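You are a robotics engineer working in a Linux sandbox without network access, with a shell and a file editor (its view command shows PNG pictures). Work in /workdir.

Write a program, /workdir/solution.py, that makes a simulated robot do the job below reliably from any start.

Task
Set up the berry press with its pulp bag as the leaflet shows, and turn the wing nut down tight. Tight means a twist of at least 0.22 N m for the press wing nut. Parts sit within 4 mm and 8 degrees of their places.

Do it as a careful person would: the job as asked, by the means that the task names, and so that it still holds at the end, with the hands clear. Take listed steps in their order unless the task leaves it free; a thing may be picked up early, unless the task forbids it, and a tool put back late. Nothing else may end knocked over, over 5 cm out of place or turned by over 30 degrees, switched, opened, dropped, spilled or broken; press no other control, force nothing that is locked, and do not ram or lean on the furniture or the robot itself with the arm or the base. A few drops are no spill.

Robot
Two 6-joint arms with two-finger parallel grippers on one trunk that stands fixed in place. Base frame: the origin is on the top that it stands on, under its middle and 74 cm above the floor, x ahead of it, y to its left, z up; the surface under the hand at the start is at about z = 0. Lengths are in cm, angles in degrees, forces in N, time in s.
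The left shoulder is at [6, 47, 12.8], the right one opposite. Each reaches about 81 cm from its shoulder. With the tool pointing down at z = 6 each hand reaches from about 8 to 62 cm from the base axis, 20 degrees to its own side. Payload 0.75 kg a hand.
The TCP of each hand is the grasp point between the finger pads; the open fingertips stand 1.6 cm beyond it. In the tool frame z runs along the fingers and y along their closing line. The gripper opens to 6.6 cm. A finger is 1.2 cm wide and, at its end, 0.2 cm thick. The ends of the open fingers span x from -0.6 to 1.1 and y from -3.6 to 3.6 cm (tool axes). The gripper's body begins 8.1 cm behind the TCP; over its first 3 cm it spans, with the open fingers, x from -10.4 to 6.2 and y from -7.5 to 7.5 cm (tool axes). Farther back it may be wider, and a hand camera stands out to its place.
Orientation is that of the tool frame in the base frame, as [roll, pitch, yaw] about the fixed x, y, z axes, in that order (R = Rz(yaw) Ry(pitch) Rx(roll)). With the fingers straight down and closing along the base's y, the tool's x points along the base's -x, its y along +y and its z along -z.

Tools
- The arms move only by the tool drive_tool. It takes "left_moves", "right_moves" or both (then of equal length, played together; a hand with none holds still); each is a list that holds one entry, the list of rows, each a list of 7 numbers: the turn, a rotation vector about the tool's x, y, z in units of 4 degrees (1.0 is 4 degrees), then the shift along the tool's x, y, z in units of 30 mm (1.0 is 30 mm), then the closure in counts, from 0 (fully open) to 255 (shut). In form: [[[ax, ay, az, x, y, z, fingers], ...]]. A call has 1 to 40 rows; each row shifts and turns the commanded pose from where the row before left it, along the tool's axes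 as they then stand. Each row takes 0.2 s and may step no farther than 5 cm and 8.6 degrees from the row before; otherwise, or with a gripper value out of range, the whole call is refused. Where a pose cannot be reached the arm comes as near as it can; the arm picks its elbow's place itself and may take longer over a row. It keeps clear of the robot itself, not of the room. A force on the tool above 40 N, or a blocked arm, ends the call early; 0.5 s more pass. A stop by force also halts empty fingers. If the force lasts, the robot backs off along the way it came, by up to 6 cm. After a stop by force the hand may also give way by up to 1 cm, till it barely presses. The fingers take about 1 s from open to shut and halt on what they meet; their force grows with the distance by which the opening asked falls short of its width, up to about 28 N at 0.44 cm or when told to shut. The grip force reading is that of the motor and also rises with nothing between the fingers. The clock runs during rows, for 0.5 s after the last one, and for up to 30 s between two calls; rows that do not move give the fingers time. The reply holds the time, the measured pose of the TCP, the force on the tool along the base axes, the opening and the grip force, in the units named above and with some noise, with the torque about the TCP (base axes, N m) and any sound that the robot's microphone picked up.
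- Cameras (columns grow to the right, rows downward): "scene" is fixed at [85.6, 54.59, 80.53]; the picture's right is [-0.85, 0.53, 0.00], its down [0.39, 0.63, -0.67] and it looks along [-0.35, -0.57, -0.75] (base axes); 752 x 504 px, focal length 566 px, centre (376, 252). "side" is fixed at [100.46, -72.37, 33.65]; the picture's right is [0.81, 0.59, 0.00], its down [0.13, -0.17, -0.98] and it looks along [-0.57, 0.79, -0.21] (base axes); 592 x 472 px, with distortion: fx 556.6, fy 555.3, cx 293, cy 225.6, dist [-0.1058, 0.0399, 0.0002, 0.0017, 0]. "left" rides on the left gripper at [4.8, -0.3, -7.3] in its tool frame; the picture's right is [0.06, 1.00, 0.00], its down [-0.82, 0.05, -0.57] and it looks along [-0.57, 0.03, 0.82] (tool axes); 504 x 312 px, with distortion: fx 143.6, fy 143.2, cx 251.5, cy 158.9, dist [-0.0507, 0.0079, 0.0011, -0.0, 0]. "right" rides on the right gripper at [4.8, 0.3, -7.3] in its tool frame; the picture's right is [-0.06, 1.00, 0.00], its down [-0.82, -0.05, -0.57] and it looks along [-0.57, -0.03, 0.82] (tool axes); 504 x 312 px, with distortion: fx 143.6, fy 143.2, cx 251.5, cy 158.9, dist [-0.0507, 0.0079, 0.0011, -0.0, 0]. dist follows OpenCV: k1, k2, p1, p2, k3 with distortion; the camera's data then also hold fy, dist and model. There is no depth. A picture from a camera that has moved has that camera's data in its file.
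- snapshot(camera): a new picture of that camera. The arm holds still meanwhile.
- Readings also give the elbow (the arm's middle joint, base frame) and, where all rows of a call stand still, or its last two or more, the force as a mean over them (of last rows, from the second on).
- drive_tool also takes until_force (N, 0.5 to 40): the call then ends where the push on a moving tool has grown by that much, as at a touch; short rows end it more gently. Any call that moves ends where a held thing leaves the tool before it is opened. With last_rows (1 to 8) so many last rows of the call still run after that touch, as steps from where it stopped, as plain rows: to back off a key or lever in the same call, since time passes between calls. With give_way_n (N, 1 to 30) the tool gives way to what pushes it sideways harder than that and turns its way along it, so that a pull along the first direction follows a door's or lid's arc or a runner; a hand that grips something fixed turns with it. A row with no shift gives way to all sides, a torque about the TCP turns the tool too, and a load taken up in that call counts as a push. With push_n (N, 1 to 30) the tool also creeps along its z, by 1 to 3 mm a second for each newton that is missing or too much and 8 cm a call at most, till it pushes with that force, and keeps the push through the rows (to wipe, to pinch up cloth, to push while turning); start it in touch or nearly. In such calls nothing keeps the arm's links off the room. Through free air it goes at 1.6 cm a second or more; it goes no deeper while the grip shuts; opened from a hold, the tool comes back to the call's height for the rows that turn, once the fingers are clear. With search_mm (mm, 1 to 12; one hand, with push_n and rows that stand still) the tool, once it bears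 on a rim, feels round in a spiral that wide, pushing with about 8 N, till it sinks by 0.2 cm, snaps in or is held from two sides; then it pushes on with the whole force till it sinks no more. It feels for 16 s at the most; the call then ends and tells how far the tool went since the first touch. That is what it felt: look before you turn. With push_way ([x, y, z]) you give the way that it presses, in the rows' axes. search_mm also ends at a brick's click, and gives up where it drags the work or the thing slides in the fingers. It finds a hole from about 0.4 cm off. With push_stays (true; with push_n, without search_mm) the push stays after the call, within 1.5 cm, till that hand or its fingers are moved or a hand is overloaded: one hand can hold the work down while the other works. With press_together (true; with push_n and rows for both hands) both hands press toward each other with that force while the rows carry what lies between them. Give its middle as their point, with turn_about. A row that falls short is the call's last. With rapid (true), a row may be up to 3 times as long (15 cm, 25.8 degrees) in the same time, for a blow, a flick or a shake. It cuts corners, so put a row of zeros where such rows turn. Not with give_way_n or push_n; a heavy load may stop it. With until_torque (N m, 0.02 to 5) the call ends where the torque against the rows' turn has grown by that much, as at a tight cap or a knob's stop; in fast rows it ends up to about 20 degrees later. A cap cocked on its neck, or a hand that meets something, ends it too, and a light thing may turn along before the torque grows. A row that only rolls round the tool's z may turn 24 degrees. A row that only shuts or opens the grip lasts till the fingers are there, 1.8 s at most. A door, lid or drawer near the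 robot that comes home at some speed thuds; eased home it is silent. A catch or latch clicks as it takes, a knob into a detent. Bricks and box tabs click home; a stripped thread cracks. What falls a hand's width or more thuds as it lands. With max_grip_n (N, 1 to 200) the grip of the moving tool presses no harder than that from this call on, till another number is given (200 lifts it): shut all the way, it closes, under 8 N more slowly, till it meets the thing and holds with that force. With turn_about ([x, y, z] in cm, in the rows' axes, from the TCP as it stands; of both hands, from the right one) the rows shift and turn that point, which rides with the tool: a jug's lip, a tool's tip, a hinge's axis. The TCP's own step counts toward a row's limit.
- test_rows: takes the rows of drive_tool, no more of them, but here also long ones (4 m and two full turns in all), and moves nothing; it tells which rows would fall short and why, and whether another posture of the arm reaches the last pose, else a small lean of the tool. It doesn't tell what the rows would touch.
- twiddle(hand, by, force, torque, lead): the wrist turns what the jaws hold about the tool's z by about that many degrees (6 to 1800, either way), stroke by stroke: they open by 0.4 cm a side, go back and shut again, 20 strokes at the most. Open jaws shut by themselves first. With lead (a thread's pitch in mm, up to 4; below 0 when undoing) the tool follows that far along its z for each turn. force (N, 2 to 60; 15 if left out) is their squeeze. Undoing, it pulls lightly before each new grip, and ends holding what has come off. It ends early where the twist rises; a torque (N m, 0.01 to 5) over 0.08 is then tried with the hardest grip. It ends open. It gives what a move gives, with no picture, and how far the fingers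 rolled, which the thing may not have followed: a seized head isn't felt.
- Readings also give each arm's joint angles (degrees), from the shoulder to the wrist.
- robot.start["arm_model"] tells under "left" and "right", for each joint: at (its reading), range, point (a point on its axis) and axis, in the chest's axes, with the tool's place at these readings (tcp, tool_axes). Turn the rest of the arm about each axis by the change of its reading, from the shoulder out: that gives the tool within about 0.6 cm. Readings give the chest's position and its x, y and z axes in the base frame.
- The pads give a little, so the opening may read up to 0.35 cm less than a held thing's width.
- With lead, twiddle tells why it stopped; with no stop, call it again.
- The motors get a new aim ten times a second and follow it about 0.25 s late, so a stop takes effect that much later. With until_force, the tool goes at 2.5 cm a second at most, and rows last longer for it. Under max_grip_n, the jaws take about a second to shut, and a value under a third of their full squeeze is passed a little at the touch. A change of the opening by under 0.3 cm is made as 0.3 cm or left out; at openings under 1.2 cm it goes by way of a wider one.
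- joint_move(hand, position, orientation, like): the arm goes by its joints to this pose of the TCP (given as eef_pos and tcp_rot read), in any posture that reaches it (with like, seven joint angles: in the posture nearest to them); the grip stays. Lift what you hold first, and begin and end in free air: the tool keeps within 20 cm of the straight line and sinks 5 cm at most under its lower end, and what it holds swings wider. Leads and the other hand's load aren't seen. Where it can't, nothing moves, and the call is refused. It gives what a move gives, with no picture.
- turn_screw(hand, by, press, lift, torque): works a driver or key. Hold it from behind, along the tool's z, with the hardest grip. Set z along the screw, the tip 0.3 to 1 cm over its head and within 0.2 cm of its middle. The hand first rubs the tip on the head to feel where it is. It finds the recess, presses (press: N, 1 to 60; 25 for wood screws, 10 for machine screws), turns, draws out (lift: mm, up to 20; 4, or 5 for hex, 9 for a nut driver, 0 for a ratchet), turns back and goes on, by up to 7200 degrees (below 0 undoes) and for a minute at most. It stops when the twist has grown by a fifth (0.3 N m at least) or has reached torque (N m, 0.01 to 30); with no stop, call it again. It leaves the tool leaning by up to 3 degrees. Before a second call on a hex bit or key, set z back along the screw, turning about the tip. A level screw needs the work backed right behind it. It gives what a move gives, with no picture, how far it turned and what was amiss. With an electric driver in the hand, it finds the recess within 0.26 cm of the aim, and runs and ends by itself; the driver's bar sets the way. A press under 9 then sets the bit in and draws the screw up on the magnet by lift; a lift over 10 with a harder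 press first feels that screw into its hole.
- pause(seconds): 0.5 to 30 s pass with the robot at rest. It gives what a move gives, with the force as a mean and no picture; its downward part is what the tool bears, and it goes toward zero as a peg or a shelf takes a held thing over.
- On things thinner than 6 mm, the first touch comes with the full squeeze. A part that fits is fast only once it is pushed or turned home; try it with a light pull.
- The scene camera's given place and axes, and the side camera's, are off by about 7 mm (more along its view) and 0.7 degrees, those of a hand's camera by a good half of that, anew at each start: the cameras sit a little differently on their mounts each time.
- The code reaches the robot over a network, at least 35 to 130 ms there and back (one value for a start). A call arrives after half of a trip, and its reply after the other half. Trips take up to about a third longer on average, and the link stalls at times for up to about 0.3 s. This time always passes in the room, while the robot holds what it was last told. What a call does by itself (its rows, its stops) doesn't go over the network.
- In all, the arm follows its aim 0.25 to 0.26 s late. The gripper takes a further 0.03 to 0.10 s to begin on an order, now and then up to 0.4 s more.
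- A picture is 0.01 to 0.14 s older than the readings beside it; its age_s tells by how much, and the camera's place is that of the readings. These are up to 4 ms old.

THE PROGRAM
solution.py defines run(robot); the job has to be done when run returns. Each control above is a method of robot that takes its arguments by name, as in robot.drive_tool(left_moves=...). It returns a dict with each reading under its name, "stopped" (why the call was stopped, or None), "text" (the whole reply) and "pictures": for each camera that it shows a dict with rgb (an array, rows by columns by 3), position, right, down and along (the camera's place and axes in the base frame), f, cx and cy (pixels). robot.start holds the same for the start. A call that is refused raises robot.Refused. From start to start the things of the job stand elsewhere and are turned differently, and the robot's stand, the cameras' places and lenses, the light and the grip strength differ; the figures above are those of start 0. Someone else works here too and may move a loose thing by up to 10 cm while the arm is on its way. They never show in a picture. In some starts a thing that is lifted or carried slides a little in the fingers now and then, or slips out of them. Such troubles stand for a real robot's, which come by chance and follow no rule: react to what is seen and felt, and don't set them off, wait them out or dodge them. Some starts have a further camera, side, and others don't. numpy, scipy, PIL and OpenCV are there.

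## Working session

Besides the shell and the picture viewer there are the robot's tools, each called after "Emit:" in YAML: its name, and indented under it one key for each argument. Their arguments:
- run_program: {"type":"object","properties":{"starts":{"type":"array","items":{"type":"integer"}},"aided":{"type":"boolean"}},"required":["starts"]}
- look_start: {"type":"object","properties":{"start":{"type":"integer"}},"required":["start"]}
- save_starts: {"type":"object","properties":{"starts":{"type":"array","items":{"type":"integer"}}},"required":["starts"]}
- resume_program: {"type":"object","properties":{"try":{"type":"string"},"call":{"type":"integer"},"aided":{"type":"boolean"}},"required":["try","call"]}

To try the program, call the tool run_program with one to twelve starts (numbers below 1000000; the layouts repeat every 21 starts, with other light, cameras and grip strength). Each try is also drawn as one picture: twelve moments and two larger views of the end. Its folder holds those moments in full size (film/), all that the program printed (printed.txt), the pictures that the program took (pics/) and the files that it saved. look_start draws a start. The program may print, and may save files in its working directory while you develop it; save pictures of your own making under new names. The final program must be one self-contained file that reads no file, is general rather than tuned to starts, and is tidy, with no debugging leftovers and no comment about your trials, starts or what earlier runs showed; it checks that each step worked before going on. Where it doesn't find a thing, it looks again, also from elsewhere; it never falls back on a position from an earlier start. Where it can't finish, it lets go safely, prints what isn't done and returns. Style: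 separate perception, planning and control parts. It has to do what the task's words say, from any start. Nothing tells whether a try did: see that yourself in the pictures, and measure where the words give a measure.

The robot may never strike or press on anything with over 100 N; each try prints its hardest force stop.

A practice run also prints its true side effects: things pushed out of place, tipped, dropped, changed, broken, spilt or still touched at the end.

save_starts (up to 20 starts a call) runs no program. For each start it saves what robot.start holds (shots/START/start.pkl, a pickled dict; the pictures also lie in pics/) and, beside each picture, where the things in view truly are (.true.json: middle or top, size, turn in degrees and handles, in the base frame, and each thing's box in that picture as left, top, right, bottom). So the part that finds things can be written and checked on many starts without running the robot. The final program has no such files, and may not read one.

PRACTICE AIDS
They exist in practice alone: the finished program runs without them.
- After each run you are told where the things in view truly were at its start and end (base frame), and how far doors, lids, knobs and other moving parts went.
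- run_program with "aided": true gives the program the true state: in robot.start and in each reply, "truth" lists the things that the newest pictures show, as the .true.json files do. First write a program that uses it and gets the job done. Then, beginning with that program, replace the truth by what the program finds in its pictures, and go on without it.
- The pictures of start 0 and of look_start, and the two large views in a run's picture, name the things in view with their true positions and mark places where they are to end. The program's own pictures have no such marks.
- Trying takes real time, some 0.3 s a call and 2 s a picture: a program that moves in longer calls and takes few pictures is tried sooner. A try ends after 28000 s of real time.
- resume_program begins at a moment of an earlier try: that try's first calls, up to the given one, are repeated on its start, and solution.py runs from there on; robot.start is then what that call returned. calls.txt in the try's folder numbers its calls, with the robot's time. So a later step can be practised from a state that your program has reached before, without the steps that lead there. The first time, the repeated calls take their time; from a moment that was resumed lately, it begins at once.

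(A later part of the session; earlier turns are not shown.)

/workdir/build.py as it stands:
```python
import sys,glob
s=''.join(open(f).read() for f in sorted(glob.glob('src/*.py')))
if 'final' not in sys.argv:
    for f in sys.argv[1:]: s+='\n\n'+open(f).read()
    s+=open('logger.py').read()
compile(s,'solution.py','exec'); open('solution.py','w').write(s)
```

```bash
cd /workdir && export OMP_NUM_THREADS=1 OPENBLAS_NUM_THREADS=1; python ck.py 051; python se.py 051 | head -12; python lw.py 051 2>&1 | grep -v Warn; python tl.py 051_start1012 600 800 ring | grep "#"; python tl.py 051_start1011 180 480 drum,base | grep -E "LOOK|#" | sed -E "s/\[[ 0-9.-]+\] tilt [0-9.]+//g; s/'//g" | cut -c1-190
```

```text
051_start1011  gr 0.10 ba 0.10 dr 0.32 pl 0.28 pl 0.14 bl 0.09 bl 0.01 yo 0.12 ri 0.10 nu 0.01 | grasps 11 air 0 setb 1 finds 1 strokes 13 True z 14.95
051_start1012  gr 0.10 ba 0.00 dr 0.14 pl 0.16 pl 0.09 bl 0.11 bl 0.11 yo 0.15 ri 0.14 nu 0.01 | grasps 12 air 1 setb 0 finds 1 strokes 15 True z 14.94
051_start166  ba 0.22 dr 0.20 pl 0.11 pl 0.13 bl 0.09 bl 0.14 yo 0.15 ri 0.14 nu 0.01 | grasps 10 air 0 setb 0 finds 0 strokes 13 True z 14.96
051_start167  gr 0.14 ba 0.22 dr 0.20 pl 0.08 pl 0.03 bl 0.11 bl 0.08 yo 0.06 ri 0.10 nu 0.01 | grasps 11 air 1 setb 0 finds 0 strokes 16 True z 14.96
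051_start168  ba 0.14 dr 0.10 pl 0.14 pl 0.16 bl 0.15 bl 0.09 yo 0.15 ri 0.14 nu 0.01 | grasps 10 air 0 setb 0 finds 0 strokes 13 True z 14.95
051_start171  ba 0.14 dr 0.22 pl 0.19 pl 0.13 bl 0.09 bl 0.15 yo 0.12 ri 0.14 nu 0.01 | grasps 10 air 0 setb 0 finds 0 strokes 15 True z 14.94
051_start175  gr 0.10 ba 0.10 dr 0.01 pl 0.18 pl 0.09 bl 0.05 bl 0.18 yo 0.15 ri 0.14 nu 0.01 | grasps 14 air 3 setb 1 finds 2 strokes 13 True z 14.92
051_start500017  gr 0.10 ba 0.10 dr 0.01 pl 0.08 pl 0.07 bl 0.01 bl 0.11 yo 0.12 ri 0.10 nu 0.01 | grasps 13 air 2 setb 0 finds 0 strokes 14 True z 14.95
051_start1011 drum dr:6/10 pl:4/10 pl:17/28 bl:21/28 bl:27/22 yo:26/22 ri:25/22 nu:25/22 TI:24/32
051_start1011 plate pl:11/22 bl:12/18 bl:14/18 yo:20/18 ri:17/18 nu:18/18 TI:17/28
grate 8 believed, true first, true last: mean [0.11 0.09 0.09] p90 [0.14 0.11 0.11] max [0.15 0.14 0.14]
bag 8 believed, true first, true last: mean [0.15 0.14 0.13] p90 [0.2  0.22 0.22] max [0.22 0.22 0.22]
drum 8 believed, true first, true last: mean [0.1  0.12 0.15] p90 [0.19 0.2  0.25] max [0.2  0.2  0.32]
plate 16 believed, true first, true last: mean [0.08 0.09 0.13] p90 [0.13 0.13 0.18] max [0.16 0.22 0.28]
block 16 believed, true first, true last: mean [0.08 0.08 0.1 ] p90 [0.14 0.13 0.15] max [0.18 0.21 0.18]
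yoke 8 believed, true first, true last: mean [0.09 0.11 0.11] p90 [0.12 0.14 0.14] max [0.13 0.14 0.14]
ring 8 believed, true first, true last: mean [0.05 0.07 0.06] p90 [0.09 0.14 0.1 ] max [0.11 0.14 0.1 ]
grate  | 33-42: n1 tries 1.0 err 0.07/0.07 | 42-50: n4 tries 1.2 err 0.09/0.11 | 50-58: n3 tries 1.0 err 0.07/0.07
bag  | 33-42: n8 tries 1.1 err 0.06/0.10
drum  | 33-42: n2 tries 1.0 err 0.08/0.12 | 42-50: n6 tries 1.0 err 0.05/0.09
plate  | 0-25: n5 tries 1.0 err 0.07/0.15 | 25-33: n5 tries 1.0 err 0.10/0.14 | 33-42: n4 tries 1.0 err 0.04/0.10 | 42-50: n2 tries 1.0 err 0.04/0.07
block  | 0-25: n4 tries 1.0 err 0.09/0.17 | 25-33: n4 tries 1.0 err 0.07/0.11 | 33-42: n6 tries 1.2 err 0.08/0.11 | 42-50: n2 tries 1.0 err 0.05/0.07
yoke  | 25-33: n4 tries 1.0 err 0.09/0.12 | 33-42: n3 tries 1.0 err 0.04/0.05 | 42-50: n1 tries 1.0 err 0.09/0.09
ring  | 0-25: n1 tries 1.0 err 0.06/0.06 | 25-33: n1 tries 1.0 err 0.09/0.09 | 33-42: n2 tries 1.0 err 0.07/0.11 | 58-180: n4 tries 1.5 err 0.10/0.16
nut  | 25-33: n6 tries 1.2 err 0.07/0.11 | 33-42: n2 tries 1.0 err 0.10/0.10
630 # release yoke left cost 1.7 skew 0 base lean 27
642 # grasp ring right cost 0.9 skew 0 base lean 45
647 #  find ring True was 0.42 moved 0.0 [ -1.5 -13.5  -0.1] tilt 0
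647 #     match 0.42 err 0.4 true tilt 0 z 1.4
657 # carry ring right cost 0.9 skew 0 base lean 45
665 # lower ring right cost 1.8 skew 0 board lean 54
697 # release ring right cost 1.8 skew 0 board lean 54
709 # grasp ring right cost 0.1 skew 0 base lean 27
727 # carry ring right cost 0.1 skew 0 base lean 27
731 # lower ring right cost 0.1 skew 0 base lean 27
766 # release ring right cost 0.1 skew 0 base lean 27
778 # grasp nut left cost 0.4 skew 0 base lean 27
794 # carry nut left cost 0.4 skew 0 base lean 27
798 # lower nut left cost 0.4 skew 0 base lean 27
198 LOOK [right, scene, side]  base 0.68  err [-0.05 -0.25  0.04  0.    0.17] bag 0.46  err [-0.06 -0.28  0.04  0.    0.4 ] drum 0.59  err [-0.26 -0.25 -0.01  0.    0.06]
198 # release bag right cost 1.8 skew 0 base lean 34
204 LOOK [right, scene, side]  base 0.68  err [-0.04 -0.24  0.04  0.    0.17] drum 0.59  err [-0.26 -0.25 -0.01  0.    0.06]
210 LOOK [scene, side, left, right]  base 0.67  err [-0.04 -0.25  0.04  0.    0.17] drum 0.58  err [-0.25 -0.26 -0.01  0.    0.06]
210 # grasp drum right cost 1.2 skew 0 base lean 45
215 LOOK [right, scene, side]  base 0.67  err [-0.04 -0.26  0.04  0.    0.16] drum 0.56  err [-0.22 -0.29 -0.01  0.    0.09]
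217 LOOK [right]  base 0.67  drum 0.5 
222 LOOK [right]  base 0.6  drum 0.47 
226 LOOK [right, scene, side]  base 0.66  err [-0.04 -0.26  0.04  0.    0.16] drum 0.54  err [-0.26 -0.22 -0.04  0.    0.44]
226 # carry drum right cost 1.2 skew 0 base lean 45
230 LOOK [right, scene, side]  base 0.66  err [-0.04 -0.26  0.04  0.    0.16] drum 0.57  err [-0.13 -0.29  0.05  0.   -0.61]
230 # lower drum right cost 1.2 skew 0 base lean 45
239 LOOK [right, scene, side]  base 0.67  err [-0.04 -0.27  0.04  0.    0.16] drum 0.56  err [-0.03 -0.27  0.1   0.    0.3 ]
283 LOOK [right, scene, side]  base 0.67  err [-0.03 -0.24  0.04  0.    0.15] drum 0.51  err [-0.07 -0.3  -0.05  0.   -0.68]
283 # release drum right cost 1.2 skew 0 base lean 45
289 LOOK [right, scene, side]  base 0.65  err [-0.04 -0.25  0.04  0.    0.15] drum 0.56  err [-0.08 -0.29 -0.03  0.    0.32]
295 LOOK [scene, side, left, right]  base 0.64  err [-0.04 -0.26  0.04  0.    0.15] drum 0.54  err [-0.08 -0.28 -0.03  0.    0.25]
295 # grasp plate left cost 2.0 skew 0 base lean 18
300 LOOK [left, scene, side]  base 0.65  err [ 0.18 -0.42  0.04  0.    0.15] drum 0.55  err [ 0.14 -0.43 -0.03  0.    0.22]
302 LOOK [left]  base 0.58  drum 0.48 
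308 LOOK [left]  base 0.59  drum 0.55  plate 0.56 
312 LOOK [left, scene, side]  base 0.65  err [ 0.22 -0.45  0.05  0.    0.15] drum 0.54  err [ 0.17 -0.46 -0.04  0.    0.2 ] plate 0.65  err [ 0.39 -0.56 -0.02 -1.17  0.75]
312 # carry plate left cost 2.0 skew 0 base lean 18
317 LOOK [left, scene, side]  base 0.66  err [ 0.24 -0.51  0.05  0.    0.15] drum 0.57  err [ 0.2  -0.52 -0.03  0.    0.18] plate 0.63  err [ 0.3  -0.63  0.05 -0.92 -0.53]
317 # lower plate left cost 2.0 skew 0 base lean 18
324 LOOK [left, scene, side]  base 0.67  err [ 0.25 -0.52  0.05  0.    0.15] drum 0.56  err [ 0.2  -0.52 -0.03  0.    0.19] plate 0.62  err [ 0.23 -0.67 -0.01 -0.35 -0.87]
354 LOOK [left, scene, side]  base 0.66  err [ 0.28 -0.55  0.05  0.    0.15] drum 0.56  err [ 0.23 -0.54 -0.03  0.    0.15] plate 0.65  err [ 0.27 -0.52  0.02 -0.65  0.47]
354 # release plate left cost 2.0 skew 0 base lean 18
360 LOOK [left, scene, side]  base 0.66  err [ 0.28 -0.53  0.05  0.    0.14] drum 0.59  err [ 0.22 -0.52 -0.03  0.    0.12]
366 LOOK [scene, side, left, right]  base 0.65  err [ 0.31 -0.56  0.05  0.    0.14] drum 0.56  err [ 0.25 -0.55 -0.03  0.    0.1 ]
366 # grasp plate left cost 2.6 skew 0 base lean 27
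371 LOOK [left, scene, side]  base 0.68  err [ 0.34 -0.59  0.05  0.    0.14] drum 0.6  err [ 0.28 -0.58 -0.03  0.    0.09]
374 LOOK [left]  base None  drum None 
377 LOOK [left]  base None  drum None  plate 0.7 
381 LOOK [left, scene, side]  base 0.66  err [ 0.36 -0.6   0.05  0.    0.14] drum 0.6  err [ 0.3  -0.59 -0.03  0.    0.09] plate 0.74  err [ 0.46 -0.56 -0.08 -0.75  0.16]
381 # carry plate left cost 2.6 skew 0 base lean 27
385 LOOK [left, scene, side]  base 0.63  err [ 0.35 -0.61  0.05  0.    0.14] drum 0.57  err [ 0.29 -0.6  -0.03  0.    0.09] plate 0.71  err [ 0.31 -0.57 -0.03 -0.71  0.33]
385 # lower plate left cost 2.6 skew 0 base lean 27
389 LOOK [left, scene, side]  base 0.62  err [ 0.35 -0.61  0.05  0.    0.13] drum 0.58  err [ 0.3  -0.6  -0.03  0.    0.09] plate 0.7  err [ 0.34 -0.63  0.02 -0.47  0.06]
418 LOOK [left, scene, side]  base 0.61  err [ 0.34 -0.6   0.05  0.    0.13] drum 0.58  err [ 0.35 -0.7  -0.03  0.    0.11] plate 0.73  err [ 0.29 -0.6  -0.13 -0.78  0.29]
418 # release plate left cost 2.6 skew 0 base lean 27
424 LOOK [left, scene, side]  base 0.59  err [ 0.3  -0.57  0.05  0.    0.13] drum 0.59  err [ 0.36 -0.72 -0.02  0.    0.11]
430 LOOK [scene, side, left, right]  base 0.64  err [ 0.32 -0.59  0.05  0.    0.13] drum 0.56  err [ 0.36 -0.72 -0.02  0.    0.1 ]
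430 # grasp block left cost 1.5 skew 0 base lean 18
435 LOOK [left, scene, side]  base 0.63  err [ 0.33 -0.6   0.05  0.    0.12] drum 0.57  err [ 0.36 -0.73 -0.02  0.    0.08]
437 LOOK [left]  base None  drum None 
440 LOOK [left]  base None  drum None  block 0.72 
444 LOOK [left, scene, side]  base 0.64  err [ 0.34 -0.6   0.05  0.    0.12] drum 0.57  err [ 0.37 -0.73 -0.02  0.    0.07] block 0.67  err [ 0.7  -0.62 -0.04 -0.83  1.09]
444 # carry block left cost 1.5 skew 0 base lean 18
449 LOOK [left, scene, side]  base 0.62  err [ 0.36 -0.61  0.05  0.    0.12] drum 0.58  err [ 0.39 -0.74 -0.02  0.    0.06] block 0.76  err [ 0.38 -0.68  0.06 -0.61  0.61]
449 # lower block left cost 1.5 skew 0 base lean 18
454 LOOK [left, scene, side]  base 0.61  err [ 0.38 -0.61  0.05  0.    0.11] drum 0.58  err [ 0.4  -0.74 -0.02  0.    0.05] block 0.78  err [ 0.42 -0.78  0.05 -0.62 -0.48]
480 LOOK [left, scene, side]  base 0.62  err [ 0.41 -0.63  0.05  0.    0.11] drum 0.58  err [ 0.42 -0.74 -0.02  0.    0.07] block 0.78  err [ 0.45 -0.68  0.04 -1.21 -0.52]
480 # release block left cost 1.5 skew 0 base lean 18
```

```bash
cd /workdir && python build.py final && cp solution.py old/final_052.py && cp -r src old/src_052; grep -n -i -E "logged|truth|trial|earlier run|start [0-9]|debug|pickle|open\(['\"]|TODO" solution.py; python unused.py; awk 'length>120' solution.py | wc -l; sed -n 1,32p solution.py
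```

```text
914:    """The likeliest poses of a part over some spots, on anything and in any way: random ones, bettered by trial."""
[] 2203
0
"""Assemble the berry press and tighten its wing nut.

Geometry    poses, the shapes of the kit, the arms' kinematics
Perception  one Kalman filter for arms, cameras and parts, fed by edges in the pictures
Planning    grips and routes that are in reach and keep clear of everything
Control     servoing of the soft joints, and the guarded moves built on it
Task        the leaflet's steps, each one checked and repeated where needed
"""
import itertools
from collections import Counter, namedtuple
from contextlib import suppress
from dataclasses import dataclass
from functools import lru_cache, partial, reduce

import cv2
import numpy as np
from scipy.spatial import cKDTree
from scipy.spatial.transform import Rotation

# =============================================================================
# Geometry: poses are 4 x 4 matrices, lengths are cm
# =============================================================================

UP = np.array([0.0, 0.0, 1.0])
DOWN = np.diag([-1.0, 1.0, -1.0])
SAME = np.eye(4)


def rot(axis, degrees):
    c, s = np.cos(np.radians(degrees)), np.sin(np.radians(degrees))
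    if axis == "x":
        return np.array([[1, 0, 0], [0, c, -s], [0, s, c]])
```

Emit:
run_program:
  starts: [2000,2001,2002,2003,2004,2005,2006,2007,2008,2009,2010]

```text
start 2000: the program ran to its end; ended at 1360 s after 1013 calls; force stops 0; side effects: none; picture: runs/052_start2000/film.png
truly, at the start (base frame, cm): berry press base middle [43.2, -4.7, 9.3], turned 98.0 degrees; drain grate middle [62.2, -13.3, 2.2], turned -153.0 degrees; berry pulp bag middle [62.2, -33.5, 2.9], turned -148.0 degrees; slatted press drum middle [42.8, -26.0, 4.4], turned 98.0 degrees; half-round press plate middle [33.6, 11.0, 2.5], turned 98.0 degrees; press block middle [37.3, 20.9, 1.9], turned 100.0 degrees; half-round press plate middle [43.7, 12.5, 2.5], turned -82.0 degrees; press block middle [36.1, 28.2, 1.9], turned -92.0 degrees; press yoke middle [57.5, 28.3, 2.2], turned -80.0 degrees; thrust ring middle [63.5, 14.2, 0.5], turned -49.0 degrees; press wing nut middle [46.7, 24.7, 2.3], turned 17.0 degrees; leaflet middle [21.5, -8.0, 14.2], turned 98.0 degrees; project board middle [37.7, -5.5, 0.5], turned 98.0 degrees
truly, at the end (base frame, cm): berry press base middle [43.2, -4.8, 9.3], turned 98.0 degrees; berry pulp bag middle [43.0, -4.8, 6.3], turned -90.0 degrees; slatted press drum middle [43.1, -4.8, 7.2], turned 25.0 degrees; half-round press plate middle [40.6, -5.2, 9.9], turned 99.0 degrees; press block middle [43.4, -6.9, 11.9], turned 98.0 degrees; half-round press plate middle [45.8, -4.4, 9.9], turned -81.0 degrees; press block middle [42.8, -2.7, 11.9], turned -81.0 degrees; press yoke middle [43.1, -4.7, 13.6], turned -82.0 degrees; thrust ring middle [43.2, -4.8, 15.4], turned -153.0 degrees; press wing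 nut middle [43.2, -4.8, 17.3], turned -113.0 degrees; leaflet middle [21.5, -8.0, 14.2], turned 98.0 degrees; project board middle [37.7, -5.6, 0.5], turned 98.0 degrees
The press is set up and its wing nut is tight.

start 2001: the program ran to its end; ended at 1296 s after 1044 calls; force stops 0; side effects: none; picture: runs/052_start2001/film.png
truly, at the start (base frame, cm): berry press base middle [43.3, -4.3, 9.3], turned 83.0 degrees; drain grate middle [60.4, -5.7, 2.2], turned 151.0 degrees; berry pulp bag middle [51.2, -34.2, 2.9], turned -83.0 degrees; slatted press drum middle [37.1, -24.6, 4.4], turned 83.0 degrees; half-round press plate middle [38.4, 13.5, 2.5], turned 83.0 degrees; press block middle [44.7, 22.0, 1.9], turned 85.0 degrees; half-round press plate middle [48.6, 12.2, 2.5], turned -97.0 degrees; press block middle [34.8, 26.7, 1.9], turned -163.0 degrees; press yoke middle [61.7, 20.9, 2.2], turned 19.0 degrees; thrust ring middle [53.6, 25.6, 1.4], turned -158.0 degrees; press wing nut middle [64.1, 6.8, 2.3], turned -122.0 degrees; leaflet middle [21.6, -1.4, 14.2], turned 83.0 degrees; project board middle [37.8, -3.6, 0.5], turned 83.0 degrees
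truly, at the end (base frame, cm): berry press base middle [43.3, -4.3, 9.3], turned 82.0 degrees; berry pulp bag middle [43.3, -4.2, 6.3], turned -111.0 degrees; slatted press drum middle [43.2, -4.1, 7.2], turned -3.0 degrees; half-round press plate middle [40.6, -4.0, 9.9], turned 83.0 degrees; press block middle [43.1, -6.5, 11.9], turned -98.0 degrees; half-round press plate middle [45.8, -4.7, 9.9], turned -98.0 degrees; press block middle [43.4, -2.3, 11.9], turned -97.0 degrees; press yoke middle [43.3, -4.2, 13.6], turned -97.0 degrees; thrust ring middle [43.3, -4.2, 15.4], turned -111.0 degrees; press wing nut middle [43.3, -4.3, 17.3], turned -153.0 degrees; project board middle [37.8, -3.6, 0.5], turned 83.0 degrees; leaflet middle [21.6, -1.5, 14.2], turned 83.0 degrees
The press is set up and its wing nut is tight.

start 2002: the program ran to its end; ended at 1517 s after 1246 calls; force stops 0; side effects: none; picture: runs/052_start2002/film.png
truly, at the start (base frame, cm): berry press base middle [42.9, -2.3, 9.3], turned 87.0 degrees; drain grate middle [58.0, -14.7, 2.2], turned -82.0 degrees; berry pulp bag middle [52.6, -36.7, 2.9], turned 95.0 degrees; slatted press drum middle [38.3, -23.1, 4.4], turned 87.0 degrees; half-round press plate middle [36.7, 15.0, 2.5], turned 87.0 degrees; press block middle [42.2, 23.9, 1.9], turned 89.0 degrees; half-round press plate middle [49.9, 14.8, 2.5], turned 113.0 degrees; press block middle [34.3, 27.0, 1.9], turned 5.0 degrees; press yoke middle [60.6, 18.4, 2.2], turned -47.0 degrees; thrust ring middle [64.9, 3.0, 1.1], turned -39.0 degrees; press wing nut middle [53.5, 34.0, 1.3], turned 40.0 degrees; leaflet middle [21.0, -1.2, 14.2], turned 87.0 degrees; project board middle [37.4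, -2.0, 0.5], turned 87.0 degrees
truly, at the end (base frame, cm): berry press base middle [42.9, -2.3, 9.3], turned 87.0 degrees; berry pulp bag middle [43.0, -2.4, 6.3], turned 83.0 degrees; slatted press drum middle [43.0, -2.2, 7.2], turned 36.0 degrees; half-round press plate middle [45.6, -2.5, 9.9], turned -93.0 degrees; press block middle [42.8, -4.5, 11.9], turned 87.0 degrees; half-round press plate middle [40.3, -2.2, 9.9], turned 87.0 degrees; press block middle [43.1, -0.2, 11.9], turned 88.0 degrees; press yoke middle [42.9, -2.3, 13.6], turned -92.0 degrees; thrust ring middle [42.9, -2.4, 15.4], turned -108.0 degrees; press wing nut middle [42.9, -2.3, 17.3], turned -129.0 degrees; project board middle [37.4, -2.0, 0.5], turned 87.0 degrees; leaflet middle [21.1, -1.2, 14.2], turned 87.0 degrees
The press is set up and its wing nut is tight.

start 2003: the program ran to its end; ended at 1562 s after 1239 calls; force stops 0; side effects: none; picture: runs/052_start2003/film.png
truly, at the start (base frame, cm): berry press base middle [40.7, -3.1, 9.3], turned 85.0 degrees; drain grate middle [53.2, -15.6, 2.2], turned 85.0 degrees; berry pulp bag middle [50.9, -37.1, 2.9], turned -64.0 degrees; slatted press drum middle [35.5, -23.7, 4.4], turned 85.0 degrees; half-round press plate middle [39.3, 15.8, 2.5], turned 14.0 degrees; press block middle [40.8, 23.2, 1.9], turned 87.0 degrees; half-round press plate middle [63.0, 21.2, 2.5], turned 81.0 degrees; press block middle [32.0, 28.1, 1.9], turned -95.0 degrees; press yoke middle [59.7, 10.0, 2.2], turned 59.0 degrees; thrust ring middle [59.0, -4.0, 1.4], turned -119.0 degrees; press wing nut middle [54.6, 29.1, 2.3], turned -31.0 degrees; leaflet middle [18.9, -1.3, 14.2], turned 85.0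 degrees; project board middle [35.2, -2.6, 0.5], turned 85.0 degrees
truly, at the end (base frame, cm): berry press base middle [40.7, -3.1, 9.3], turned 85.0 degrees; berry pulp bag middle [40.8, -3.2, 6.3], turned 129.0 degrees; slatted press drum middle [40.6, -3.1, 7.2], turned 31.0 degrees; half-round press plate middle [38.0, -2.9, 9.9], turned 85.0 degrees; press block middle [40.6, -5.2, 11.9], turned -94.0 degrees; half-round press plate middle [43.4, -3.4, 9.9], turned -94.0 degrees; press block middle [41.0, -1.0, 11.9], turned 86.0 degrees; press yoke middle [40.8, -3.1, 13.6], turned 85.0 degrees; thrust ring middle [40.6, -3.2, 15.4], turned -108.0 degrees; press wing nut middle [40.7, -3.1, 17.3], turned -168.0 degrees; project board middle [35.2, -2.7, 0.5], turned 85.0 degrees; leaflet middle [18.9, -1.3, 14.2], turned 85.0 degrees
Setback: the left hand is empty
The press is set up and its wing nut is tight.

start 2004: the program ran to its end; ended at 1507 s after 1231 calls; force stops 0; side effects: none; picture: runs/052_start2004/film.png
truly, at the start (base frame, cm): berry press base middle [43.4, 1.0, 9.3], turned 93.0 degrees; drain grate middle [59.5, -2.0, 2.2], turned 110.0 degrees; berry pulp bag middle [57.3, -33.1, 2.8], turned -135.0 degrees; slatted press drum middle [41.0, -20.2, 4.4], turned 93.0 degrees; half-round press plate middle [35.4, 17.6, 2.5], turned 93.0 degrees; press block middle [38.9, 28.8, 1.9], turned -63.0 degrees; half-round press plate middle [52.3, 23.8, 2.5], turned 91.0 degrees; press block middle [60.9, 31.4, 1.9], turned -154.0 degrees; press yoke middle [52.1, 36.8, 1.9], turned -166.0 degrees; thrust ring middle [56.6, 14.5, 1.4], turned -155.0 degrees; press wing nut middle [62.2, 13.9, 2.3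], turned 86.0 degrees; leaflet middle [21.6, -0.1, 14.2], turned 93.0 degrees; project board middle [37.9, 0.7, 0.5], turned 93.0 degrees
truly, at the end (base frame, cm): berry press base middle [43.3, 1.0, 9.3], turned 93.0 degrees; berry pulp bag middle [43.4, 1.1, 6.3], turned -76.0 degrees; slatted press drum middle [43.2, 1.1, 7.2], turned 10.0 degrees; half-round press plate middle [46.0, 1.2, 9.9], turned -87.0 degrees; press block middle [43.4, -1.0, 11.9], turned 94.0 degrees; half-round press plate middle [40.7, 0.9, 9.9], turned 93.0 degrees; press block middle [43.2, 3.1, 11.9], turned -87.0 degrees; press yoke middle [43.4, 1.1, 13.6], turned 93.0 degrees; thrust ring middle [43.3, 1.1, 15.4], turned 148.0 degrees; press wing nut middle [43.3, 1.0, 17.3], turned 36.0 degrees; project board middle [37.9, 0.7, 0.5], turned 93.0 degrees; leaflet middle [21.5, -0.1, 14.2], turned 93.0 degrees
Setback: the nut doesn't go down
The press is set up and its wing nut is tight.

start 2005: the program ran to its end; ended at 1450 s after 1154 calls; force stops 0; side effects: none; picture: runs/052_start2005/film.png
truly, at the start (base frame, cm): berry press base middle [46.0, -2.2, 9.3], turned 83.0 degrees; drain grate middle [61.3, -9.2, 2.2], turned 158.0 degrees; berry pulp bag middle [57.2, -35.0, 2.9], turned 49.0 degrees; slatted press drum middle [39.8, -22.5, 4.4], turned 83.0 degrees; half-round press plate middle [41.1, 15.6, 2.5], turned 83.0 degrees; press block middle [47.4, 24.1, 1.9], turned 85.0 degrees; half-round press plate middle [51.3, 14.3, 2.5], turned -97.0 degrees; press block middle [43.9, 30.9, 1.9], turned 69.0 degrees; press yoke middle [62.5, 6.1, 2.2], turned -126.0 degrees; thrust ring middle [67.8, 24.0, 1.4], turned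 81.0 degrees; press wing nut middle [60.2, 30.1, 2.3], turned 125.0 degrees; leaflet middle [24.3, 0.7, 14.2], turned 83.0 degrees; project board middle [40.6, -1.5, 0.5], turned 83.0 degrees
truly, at the end (base frame, cm): berry press base middle [46.0, -2.1, 9.3], turned 82.0 degrees; slatted press drum middle [46.2, -2.1, 7.2], turned 74.0 degrees; half-round press plate middle [43.6, -1.8, 9.9], turned 83.0 degrees; press block middle [45.8, -4.3, 11.9], turned -97.0 degrees; half-round press plate middle [48.7, -2.5, 9.9], turned -98.0 degrees; press block middle [46.4, -0.1, 11.9], turned -97.0 degrees; press yoke middle [46.1, -2.2, 13.6], turned -98.0 degrees; thrust ring middle [46.1, -2.1, 15.4], turned 44.0 degrees; press wing nut middle [46.0, -2.1, 17.3], turned 55.0 degrees; leaflet middle [24.3, 0.7, 14.2], turned 83.0 degrees; project board middle [40.6, -1.5, 0.5], turned 83.0 degrees
Setback: the left hand is empty
The press is set up and its wing nut is tight.

start 2006: the program ran to its end; ended at 1302 s after 1029 calls; force stops 0; side effects: none; picture: runs/052_start2006/film.png
truly, at the start (base frame, cm): berry press base middle [44.7, -0.2, 9.3], turned 89.0 degrees; drain grate middle [62.7, -3.9, 2.2], turned -9.0 degrees; berry pulp bag middle [55.7, -29.7, 2.9], turned -151.0 degrees; slatted press drum middle [41.0, -21.2, 4.4], turned 89.0 degrees; half-round press plate middle [37.8, 16.9, 2.5], turned 89.0 degrees; press block middle [43.0, 26.0, 1.9], turned 91.0 degrees; half-round press plate middle [48.0, 16.8, 2.5], turned -91.0 degrees; press block middle [37.7, 33.7, 1.9], turned 34.0 degrees; press yoke middle [61.3, 14.9, 2.2], turned -165.0 degrees; thrust ring middle [62.4, 33.4, 1.4], turned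 -63.0 degrees; press wing nut middle [60.0, 22.7, 2.3], turned -45.0 degrees; leaflet middle [22.8, 0.0, 14.2], turned 89.0 degrees; project board middle [39.2, -0.1, 0.5], turned 89.0 degrees
truly, at the end (base frame, cm): berry press base middle [44.7, -0.2, 9.3], turned 89.0 degrees; berry pulp bag middle [44.5, -0.2, 6.3], turned -126.0 degrees; slatted press drum middle [44.5, 0.0, 7.2], turned -6.0 degrees; half-round press plate middle [42.0, -0.1, 9.9], turned 89.0 degrees; press block middle [44.7, -2.2, 11.9], turned -90.0 degrees; half-round press plate middle [47.3, -0.1, 9.9], turned -91.0 degrees; press block middle [44.7, 1.9, 11.9], turned 89.0 degrees; press yoke middle [44.8, -0.1, 13.6], turned 89.0 degrees; thrust ring middle [44.8, -0.1, 15.4], turned 154.0 degrees; press wing nut middle [44.7, -0.1, 17.3], turned -123.0 degrees; leaflet middle [22.9, 0.0, 14.2], turned 89.0 degrees; project board middle [39.2, -0.1, 0.5], turned 89.0 degrees
The press is set up and its wing nut is tight.

start 2007: the program ran to its end; ended at 1350 s after 1085 calls; force stops 0; side effects: none; picture: runs/052_start2007/film.png
truly, at the start (base frame, cm): berry press base middle [42.9, -2.9, 9.3], turned 89.0 degrees; drain grate middle [56.3, -14.5, 2.2], turned 89.0 degrees; berry pulp bag middle [58.8, -29.4, 2.9], turned 28.0 degrees; slatted press drum middle [40.2, -28.3, 4.4], turned 110.0 degrees; half-round press plate middle [36.0, 14.2, 2.5], turned 89.0 degrees; press block middle [31.6, 24.4, 1.9], turned 99.0 degrees; half-round press plate middle [44.8, 29.9, 2.5], turned -16.0 degrees; press block middle [57.7, 19.0, 1.9], turned -169.0 degrees; press yoke middle [59.9, -2.8, 2.2], turned -176.0 degrees; thrust ring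 middle [49.9, 9.3, 1.4], turned -118.0 degrees; press wing nut middle [57.0, 28.2, 2.3], turned 171.0 degrees; leaflet middle [21.0, -2.6, 14.2], turned 89.0 degrees; project board middle [37.4, -2.8, 0.5], turned 89.0 degrees
truly, at the end (base frame, cm): berry press base middle [43.0, -2.8, 9.3], turned 89.0 degrees; berry pulp bag middle [42.9, -2.9, 6.3], turned -8.0 degrees; slatted press drum middle [43.1, -2.8, 7.2], turned 43.0 degrees; half-round press plate middle [45.8, -2.8, 9.9], turned -91.0 degrees; press block middle [43.0, -4.9, 11.9], turned 90.0 degrees; half-round press plate middle [40.5, -2.7, 9.9], turned 90.0 degrees; press block middle [43.2, -0.7, 11.9], turned -90.0 degrees; press yoke middle [43.1, -2.8, 13.6], turned -91.0 degrees; thrust ring middle [43.0, -2.8, 15.4], turned -101.0 degrees; press wing nut middle [43.0, -2.8, 17.3], turned 79.0 degrees; project board middle [37.4, -2.8, 0.5], turned 89.0 degrees; leaflet middle [21.1, -2.6, 14.2], turned 89.0 degrees
Setback: the bag isn't where it was
The press is set up and its wing nut is tight.

start 2008: the program ran to its end; ended at 1234 s after 1002 calls; force stops 0; side effects: none; picture: runs/052_start2008/film.png
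truly, at the start (base frame, cm): berry press base middle [39.2, -1.1, 9.3], turned 87.0 degrees; drain grate middle [52.1, -13.2, 2.2], turned 87.0 degrees; berry pulp bag middle [50.3, -31.0, 2.9], turned 98.0 degrees; slatted press drum middle [34.7, -21.9, 4.4], turned 87.0 degrees; half-round press plate middle [32.9, 16.3, 2.5], turned 87.0 degrees; press block middle [38.4, 25.2, 1.9], turned 89.0 degrees; half-round press plate middle [43.1, 15.8, 2.5], turned -93.0 degrees; press block middle [38.6, 30.2, 1.9], turned 85.0 degrees; press yoke middle [54.9, 11.5, 2.2], turned 137.0 degrees; thrust ring middle [60.2, 0.2, 1.4], turned -43.0 degrees; press wing nut middle [59.3, 30.7, 2.3], turned -107.0 degrees; leaflet middle [17.3, 0.0, 14.2], turned 87.0 degrees; project board middle [33.7, -0.8, 0.5], turned 87.0 degrees
truly, at the end (base frame, cm): berry press base middle [39.2, -1.1, 9.3], turned 87.0 degrees; berry pulp bag middle [39.4, -1.2, 6.3], turned 69.0 degrees; slatted press drum middle [39.1, -1.1, 7.2], turned 73.0 degrees; half-round press plate middle [36.5, -1.0, 9.9], turned 87.0 degrees; press block middle [39.0, -3.1, 11.9], turned -93.0 degrees; half-round press plate middle [41.8, -1.2, 9.9], turned -93.0 degrees; press block middle [39.2, 1.1, 11.9], turned -93.0 degrees; press yoke middle [39.1, -1.1, 13.6], turned 88.0 degrees; thrust ring middle [39.1, -1.0, 15.4], turned -74.0 degrees; press wing nut middle [39.2, -1.1, 17.3], turned 52.0 degrees; project board middle [33.7, -0.8, 0.5], turned 87.0 degrees; leaflet middle [17.3, 0.0, 14.2], turned 87.0 degrees
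The press is set up and its wing nut is tight.

start 2009: the program ran to its end; ended at 1395 s after 1160 calls; force stops 0; side effects: none; picture: runs/052_start2009/film.png
truly, at the start (base frame, cm): berry press base middle [45.7, -3.8, 9.3], turned 85.0 degrees; drain grate middle [61.6, -8.3, 2.2], turned -104.0 degrees; berry pulp bag middle [60.8, -35.7, 2.9], turned 101.0 degrees; slatted press drum middle [41.9, -24.7, 4.4], turned 180.0 degrees; half-round press plate middle [40.0, 13.7, 2.5], turned 85.0 degrees; press block middle [41.6, 22.2, 1.9], turned 91.0 degrees; half-round press plate middle [50.2, 12.9, 2.5], turned -95.0 degrees; press block middle [44.1, 29.6, 1.9], turned 180.0 degrees; press yoke middle [63.9, 8.3, 2.2], turned -118.0 degrees; thrust ring middle [49.4, -15.1, 1.4], turned -8.0 degrees; press wing nut middle [62.4, 28.8, 2.3], turned 17.0 degrees; leaflet middle [23.9, -2.0, 14.2], turned 85.0 degrees; project board middle [40.2, -3.3, 0.5], turned 85.0 degrees
truly, at the end (base frame, cm): berry press base middle [45.7, -3.8, 9.3], turned 85.0 degrees; berry pulp bag middle [45.7, -3.7, 6.3], turned 159.0 degrees; slatted press drum middle [45.8, -3.6, 7.2], turned 129.0 degrees; half-round press plate middle [43.1, -3.6, 9.9], turned 85.0 degrees; press block middle [45.5, -5.8, 11.9], turned 86.0 degrees; half-round press plate middle [48.4, -4.0, 9.9], turned -95.0 degrees; press block middle [45.9, -1.7, 11.9], turned -95.0 degrees; press yoke middle [45.7, -3.6, 13.6], turned -95.0 degrees; thrust ring middle [45.8, -3.7, 15.4], turned -32.0 degrees; press wing nut middle [45.7, -3.8, 17.3], turned -103.0 degrees; leaflet middle [23.9, -2.0, 14.2], turned 85.0 degrees; project board middle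 [40.2, -3.3, 0.5], turned 85.0 degrees
The press is set up and its wing nut is tight.

start 2010: the program ran to its end; ended at 1376 s after 1153 calls; force stops 0; side effects: none; picture: runs/052_start2010/film.png
truly, at the start (base frame, cm): berry press base middle [40.2, 0.1, 9.3], turned 83.0 degrees; drain grate middle [55.6, -11.6, 2.2], turned -6.0 degrees; berry pulp bag middle [51.5, -32.5, 2.9], turned -172.0 degrees; slatted press drum middle [35.9, -22.8, 4.4], turned 83.0 degrees; half-round press plate middle [35.1, 17.8, 2.5], turned 83.0 degrees; press block middle [38.4, 28.2, 1.9], turned -122.0 degrees; half-round press plate middle [45.2, 16.6, 2.5], turned -97.0 degrees; press block middle [64.7, 29.8, 1.9], turned 178.0 degrees; press yoke middle [56.0, 18.1, 2.2], turned 152.0 degrees; thrust ring middle [55.1, -1.5, 1.4], turned -87.0 degrees; press wing nut middle [55.0, 32.0, 2.3], turned -65.0 degrees; leaflet middle [18.5, 2.6, 14.2], turned 83.0 degrees; project board middle [34.7, 0.7, 0.5], turned 83.0 degrees
truly, at the end (base frame, cm): berry press base middle [40.1, 0.1, 9.3], turned 83.0 degrees; berry pulp bag middle [40.1, 0.2, 6.3], turned 157.0 degrees; slatted press drum middle [40.1, 0.4, 7.2], turned 10.0 degrees; half-round press plate middle [37.5, 0.5, 9.9], turned 83.0 degrees; press block middle [40.4, 2.2, 11.9], turned 83.0 degrees; half-round press plate middle [42.7, -0.1, 9.9], turned -97.0 degrees; press block middle [39.7, -1.9, 11.9], turned -97.0 degrees; press yoke middle [40.0, 0.2, 13.6], turned 82.0 degrees; thrust ring middle [40.0, 0.1, 15.4], turned -89.0 degrees; press wing nut middle [40.1, 0.1, 17.3], turned -148.0 degrees; leaflet middle [18.5, 2.6, 14.2], turned 83.0 degrees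; project board middle [34.7, 0.7, 0.5], turned 83.0 degrees
Setback: the bag isn't where it was
Setback: the right hand is empty
The press is set up and its wing nut is tight.
```

```bash
cd /workdir && cmp solution.py old/final_052.py && echo same; ls; ls -d runs/* 2>/dev/null | tail -5; cat ends.py
```

```text
same
bg.py
bg2.py
bs.py
build.py
ck.py
cl.py
dev.py
dr.py
ed.py
el.py
ends.py
ex10.py
ex11.py
ex12.py
exlib.py
gw.py
jq.py
logger.py
lw.py
mont.py
mt.py
mv.py
old
pics
raw.py
runs
se.py
se2.py
shots
show.py
sl.py
solution.py
src
start0
t1.py
t10.py
t11.py
t12.py
t13.py
t14.py
t15.py
t16.py
t17.py
t2.py
t3.py
t4.py
t5.py
t6.py
t7.py
t8.py
t9.py
tl.py
tmp
tq.py
tr.py
unused.py
xlib.py
runs/052_start2006
runs/052_start2007
runs/052_start2008
runs/052_start2009
runs/052_start2010
"""ends.py: seat errors from the true end poses (typed in from the run replies) on stdin"""
import sys, numpy as np
for line in sys.stdin:
    name,*f=line.split('|'); f=[np.array(x.split(),float) for x in f]
    if not f: continue
    b=f[0]; a=np.radians(b[2]); R=np.array([[np.cos(a),np.sin(a)],[-np.sin(a),np.cos(a)]]); o=[]
    for kind,p in zip('bag drum plate block plate block yoke ring nut'.split(),f[1:]):
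        c=np.abs(R@(p[:2]-b[:2]))-{'plate':(0,2.66),'block':(2.1,0)}.get(kind,(0,0))
        o.append((np.hypot(*c),kind,abs((p[2]-b[2]+90)%180-90) if len(p)>2 else 0))
    print(name,'worst %.2f cm (%s)'%max(o)[:2],'worst turn %d deg'%max(x[2] for x in o))
```

```bash
cd /workdir && ls runs/052_start2010 runs/052_start2010/film; for s in 2003 2004 2005 2010; do echo == $s; cat runs/052_start$s/printed.txt | cut -c1-160; done
```

```text
runs/052_start2010:
calls.txt
film
film.png
pics
printed.txt
solution.py

runs/052_start2010/film:
00_0s.png
01_303s.png
02_458s.png
03_615s.png
04_757s.png
05_861s.png
06_898s.png
07_954s.png
08_1100s.png
09_1242s.png
10_1301s.png
11_1376s.png
== 2003
Setback: the left hand is empty
The press is set up and its wing nut is tight.
== 2004
Setback: the nut doesn't go down
The press is set up and its wing nut is tight.
== 2005
Setback: the left hand is empty
The press is set up and its wing nut is tight.
== 2010
Setback: the bag isn't where it was
Setback: the right hand is empty
The press is set up and its wing nut is tight.
```

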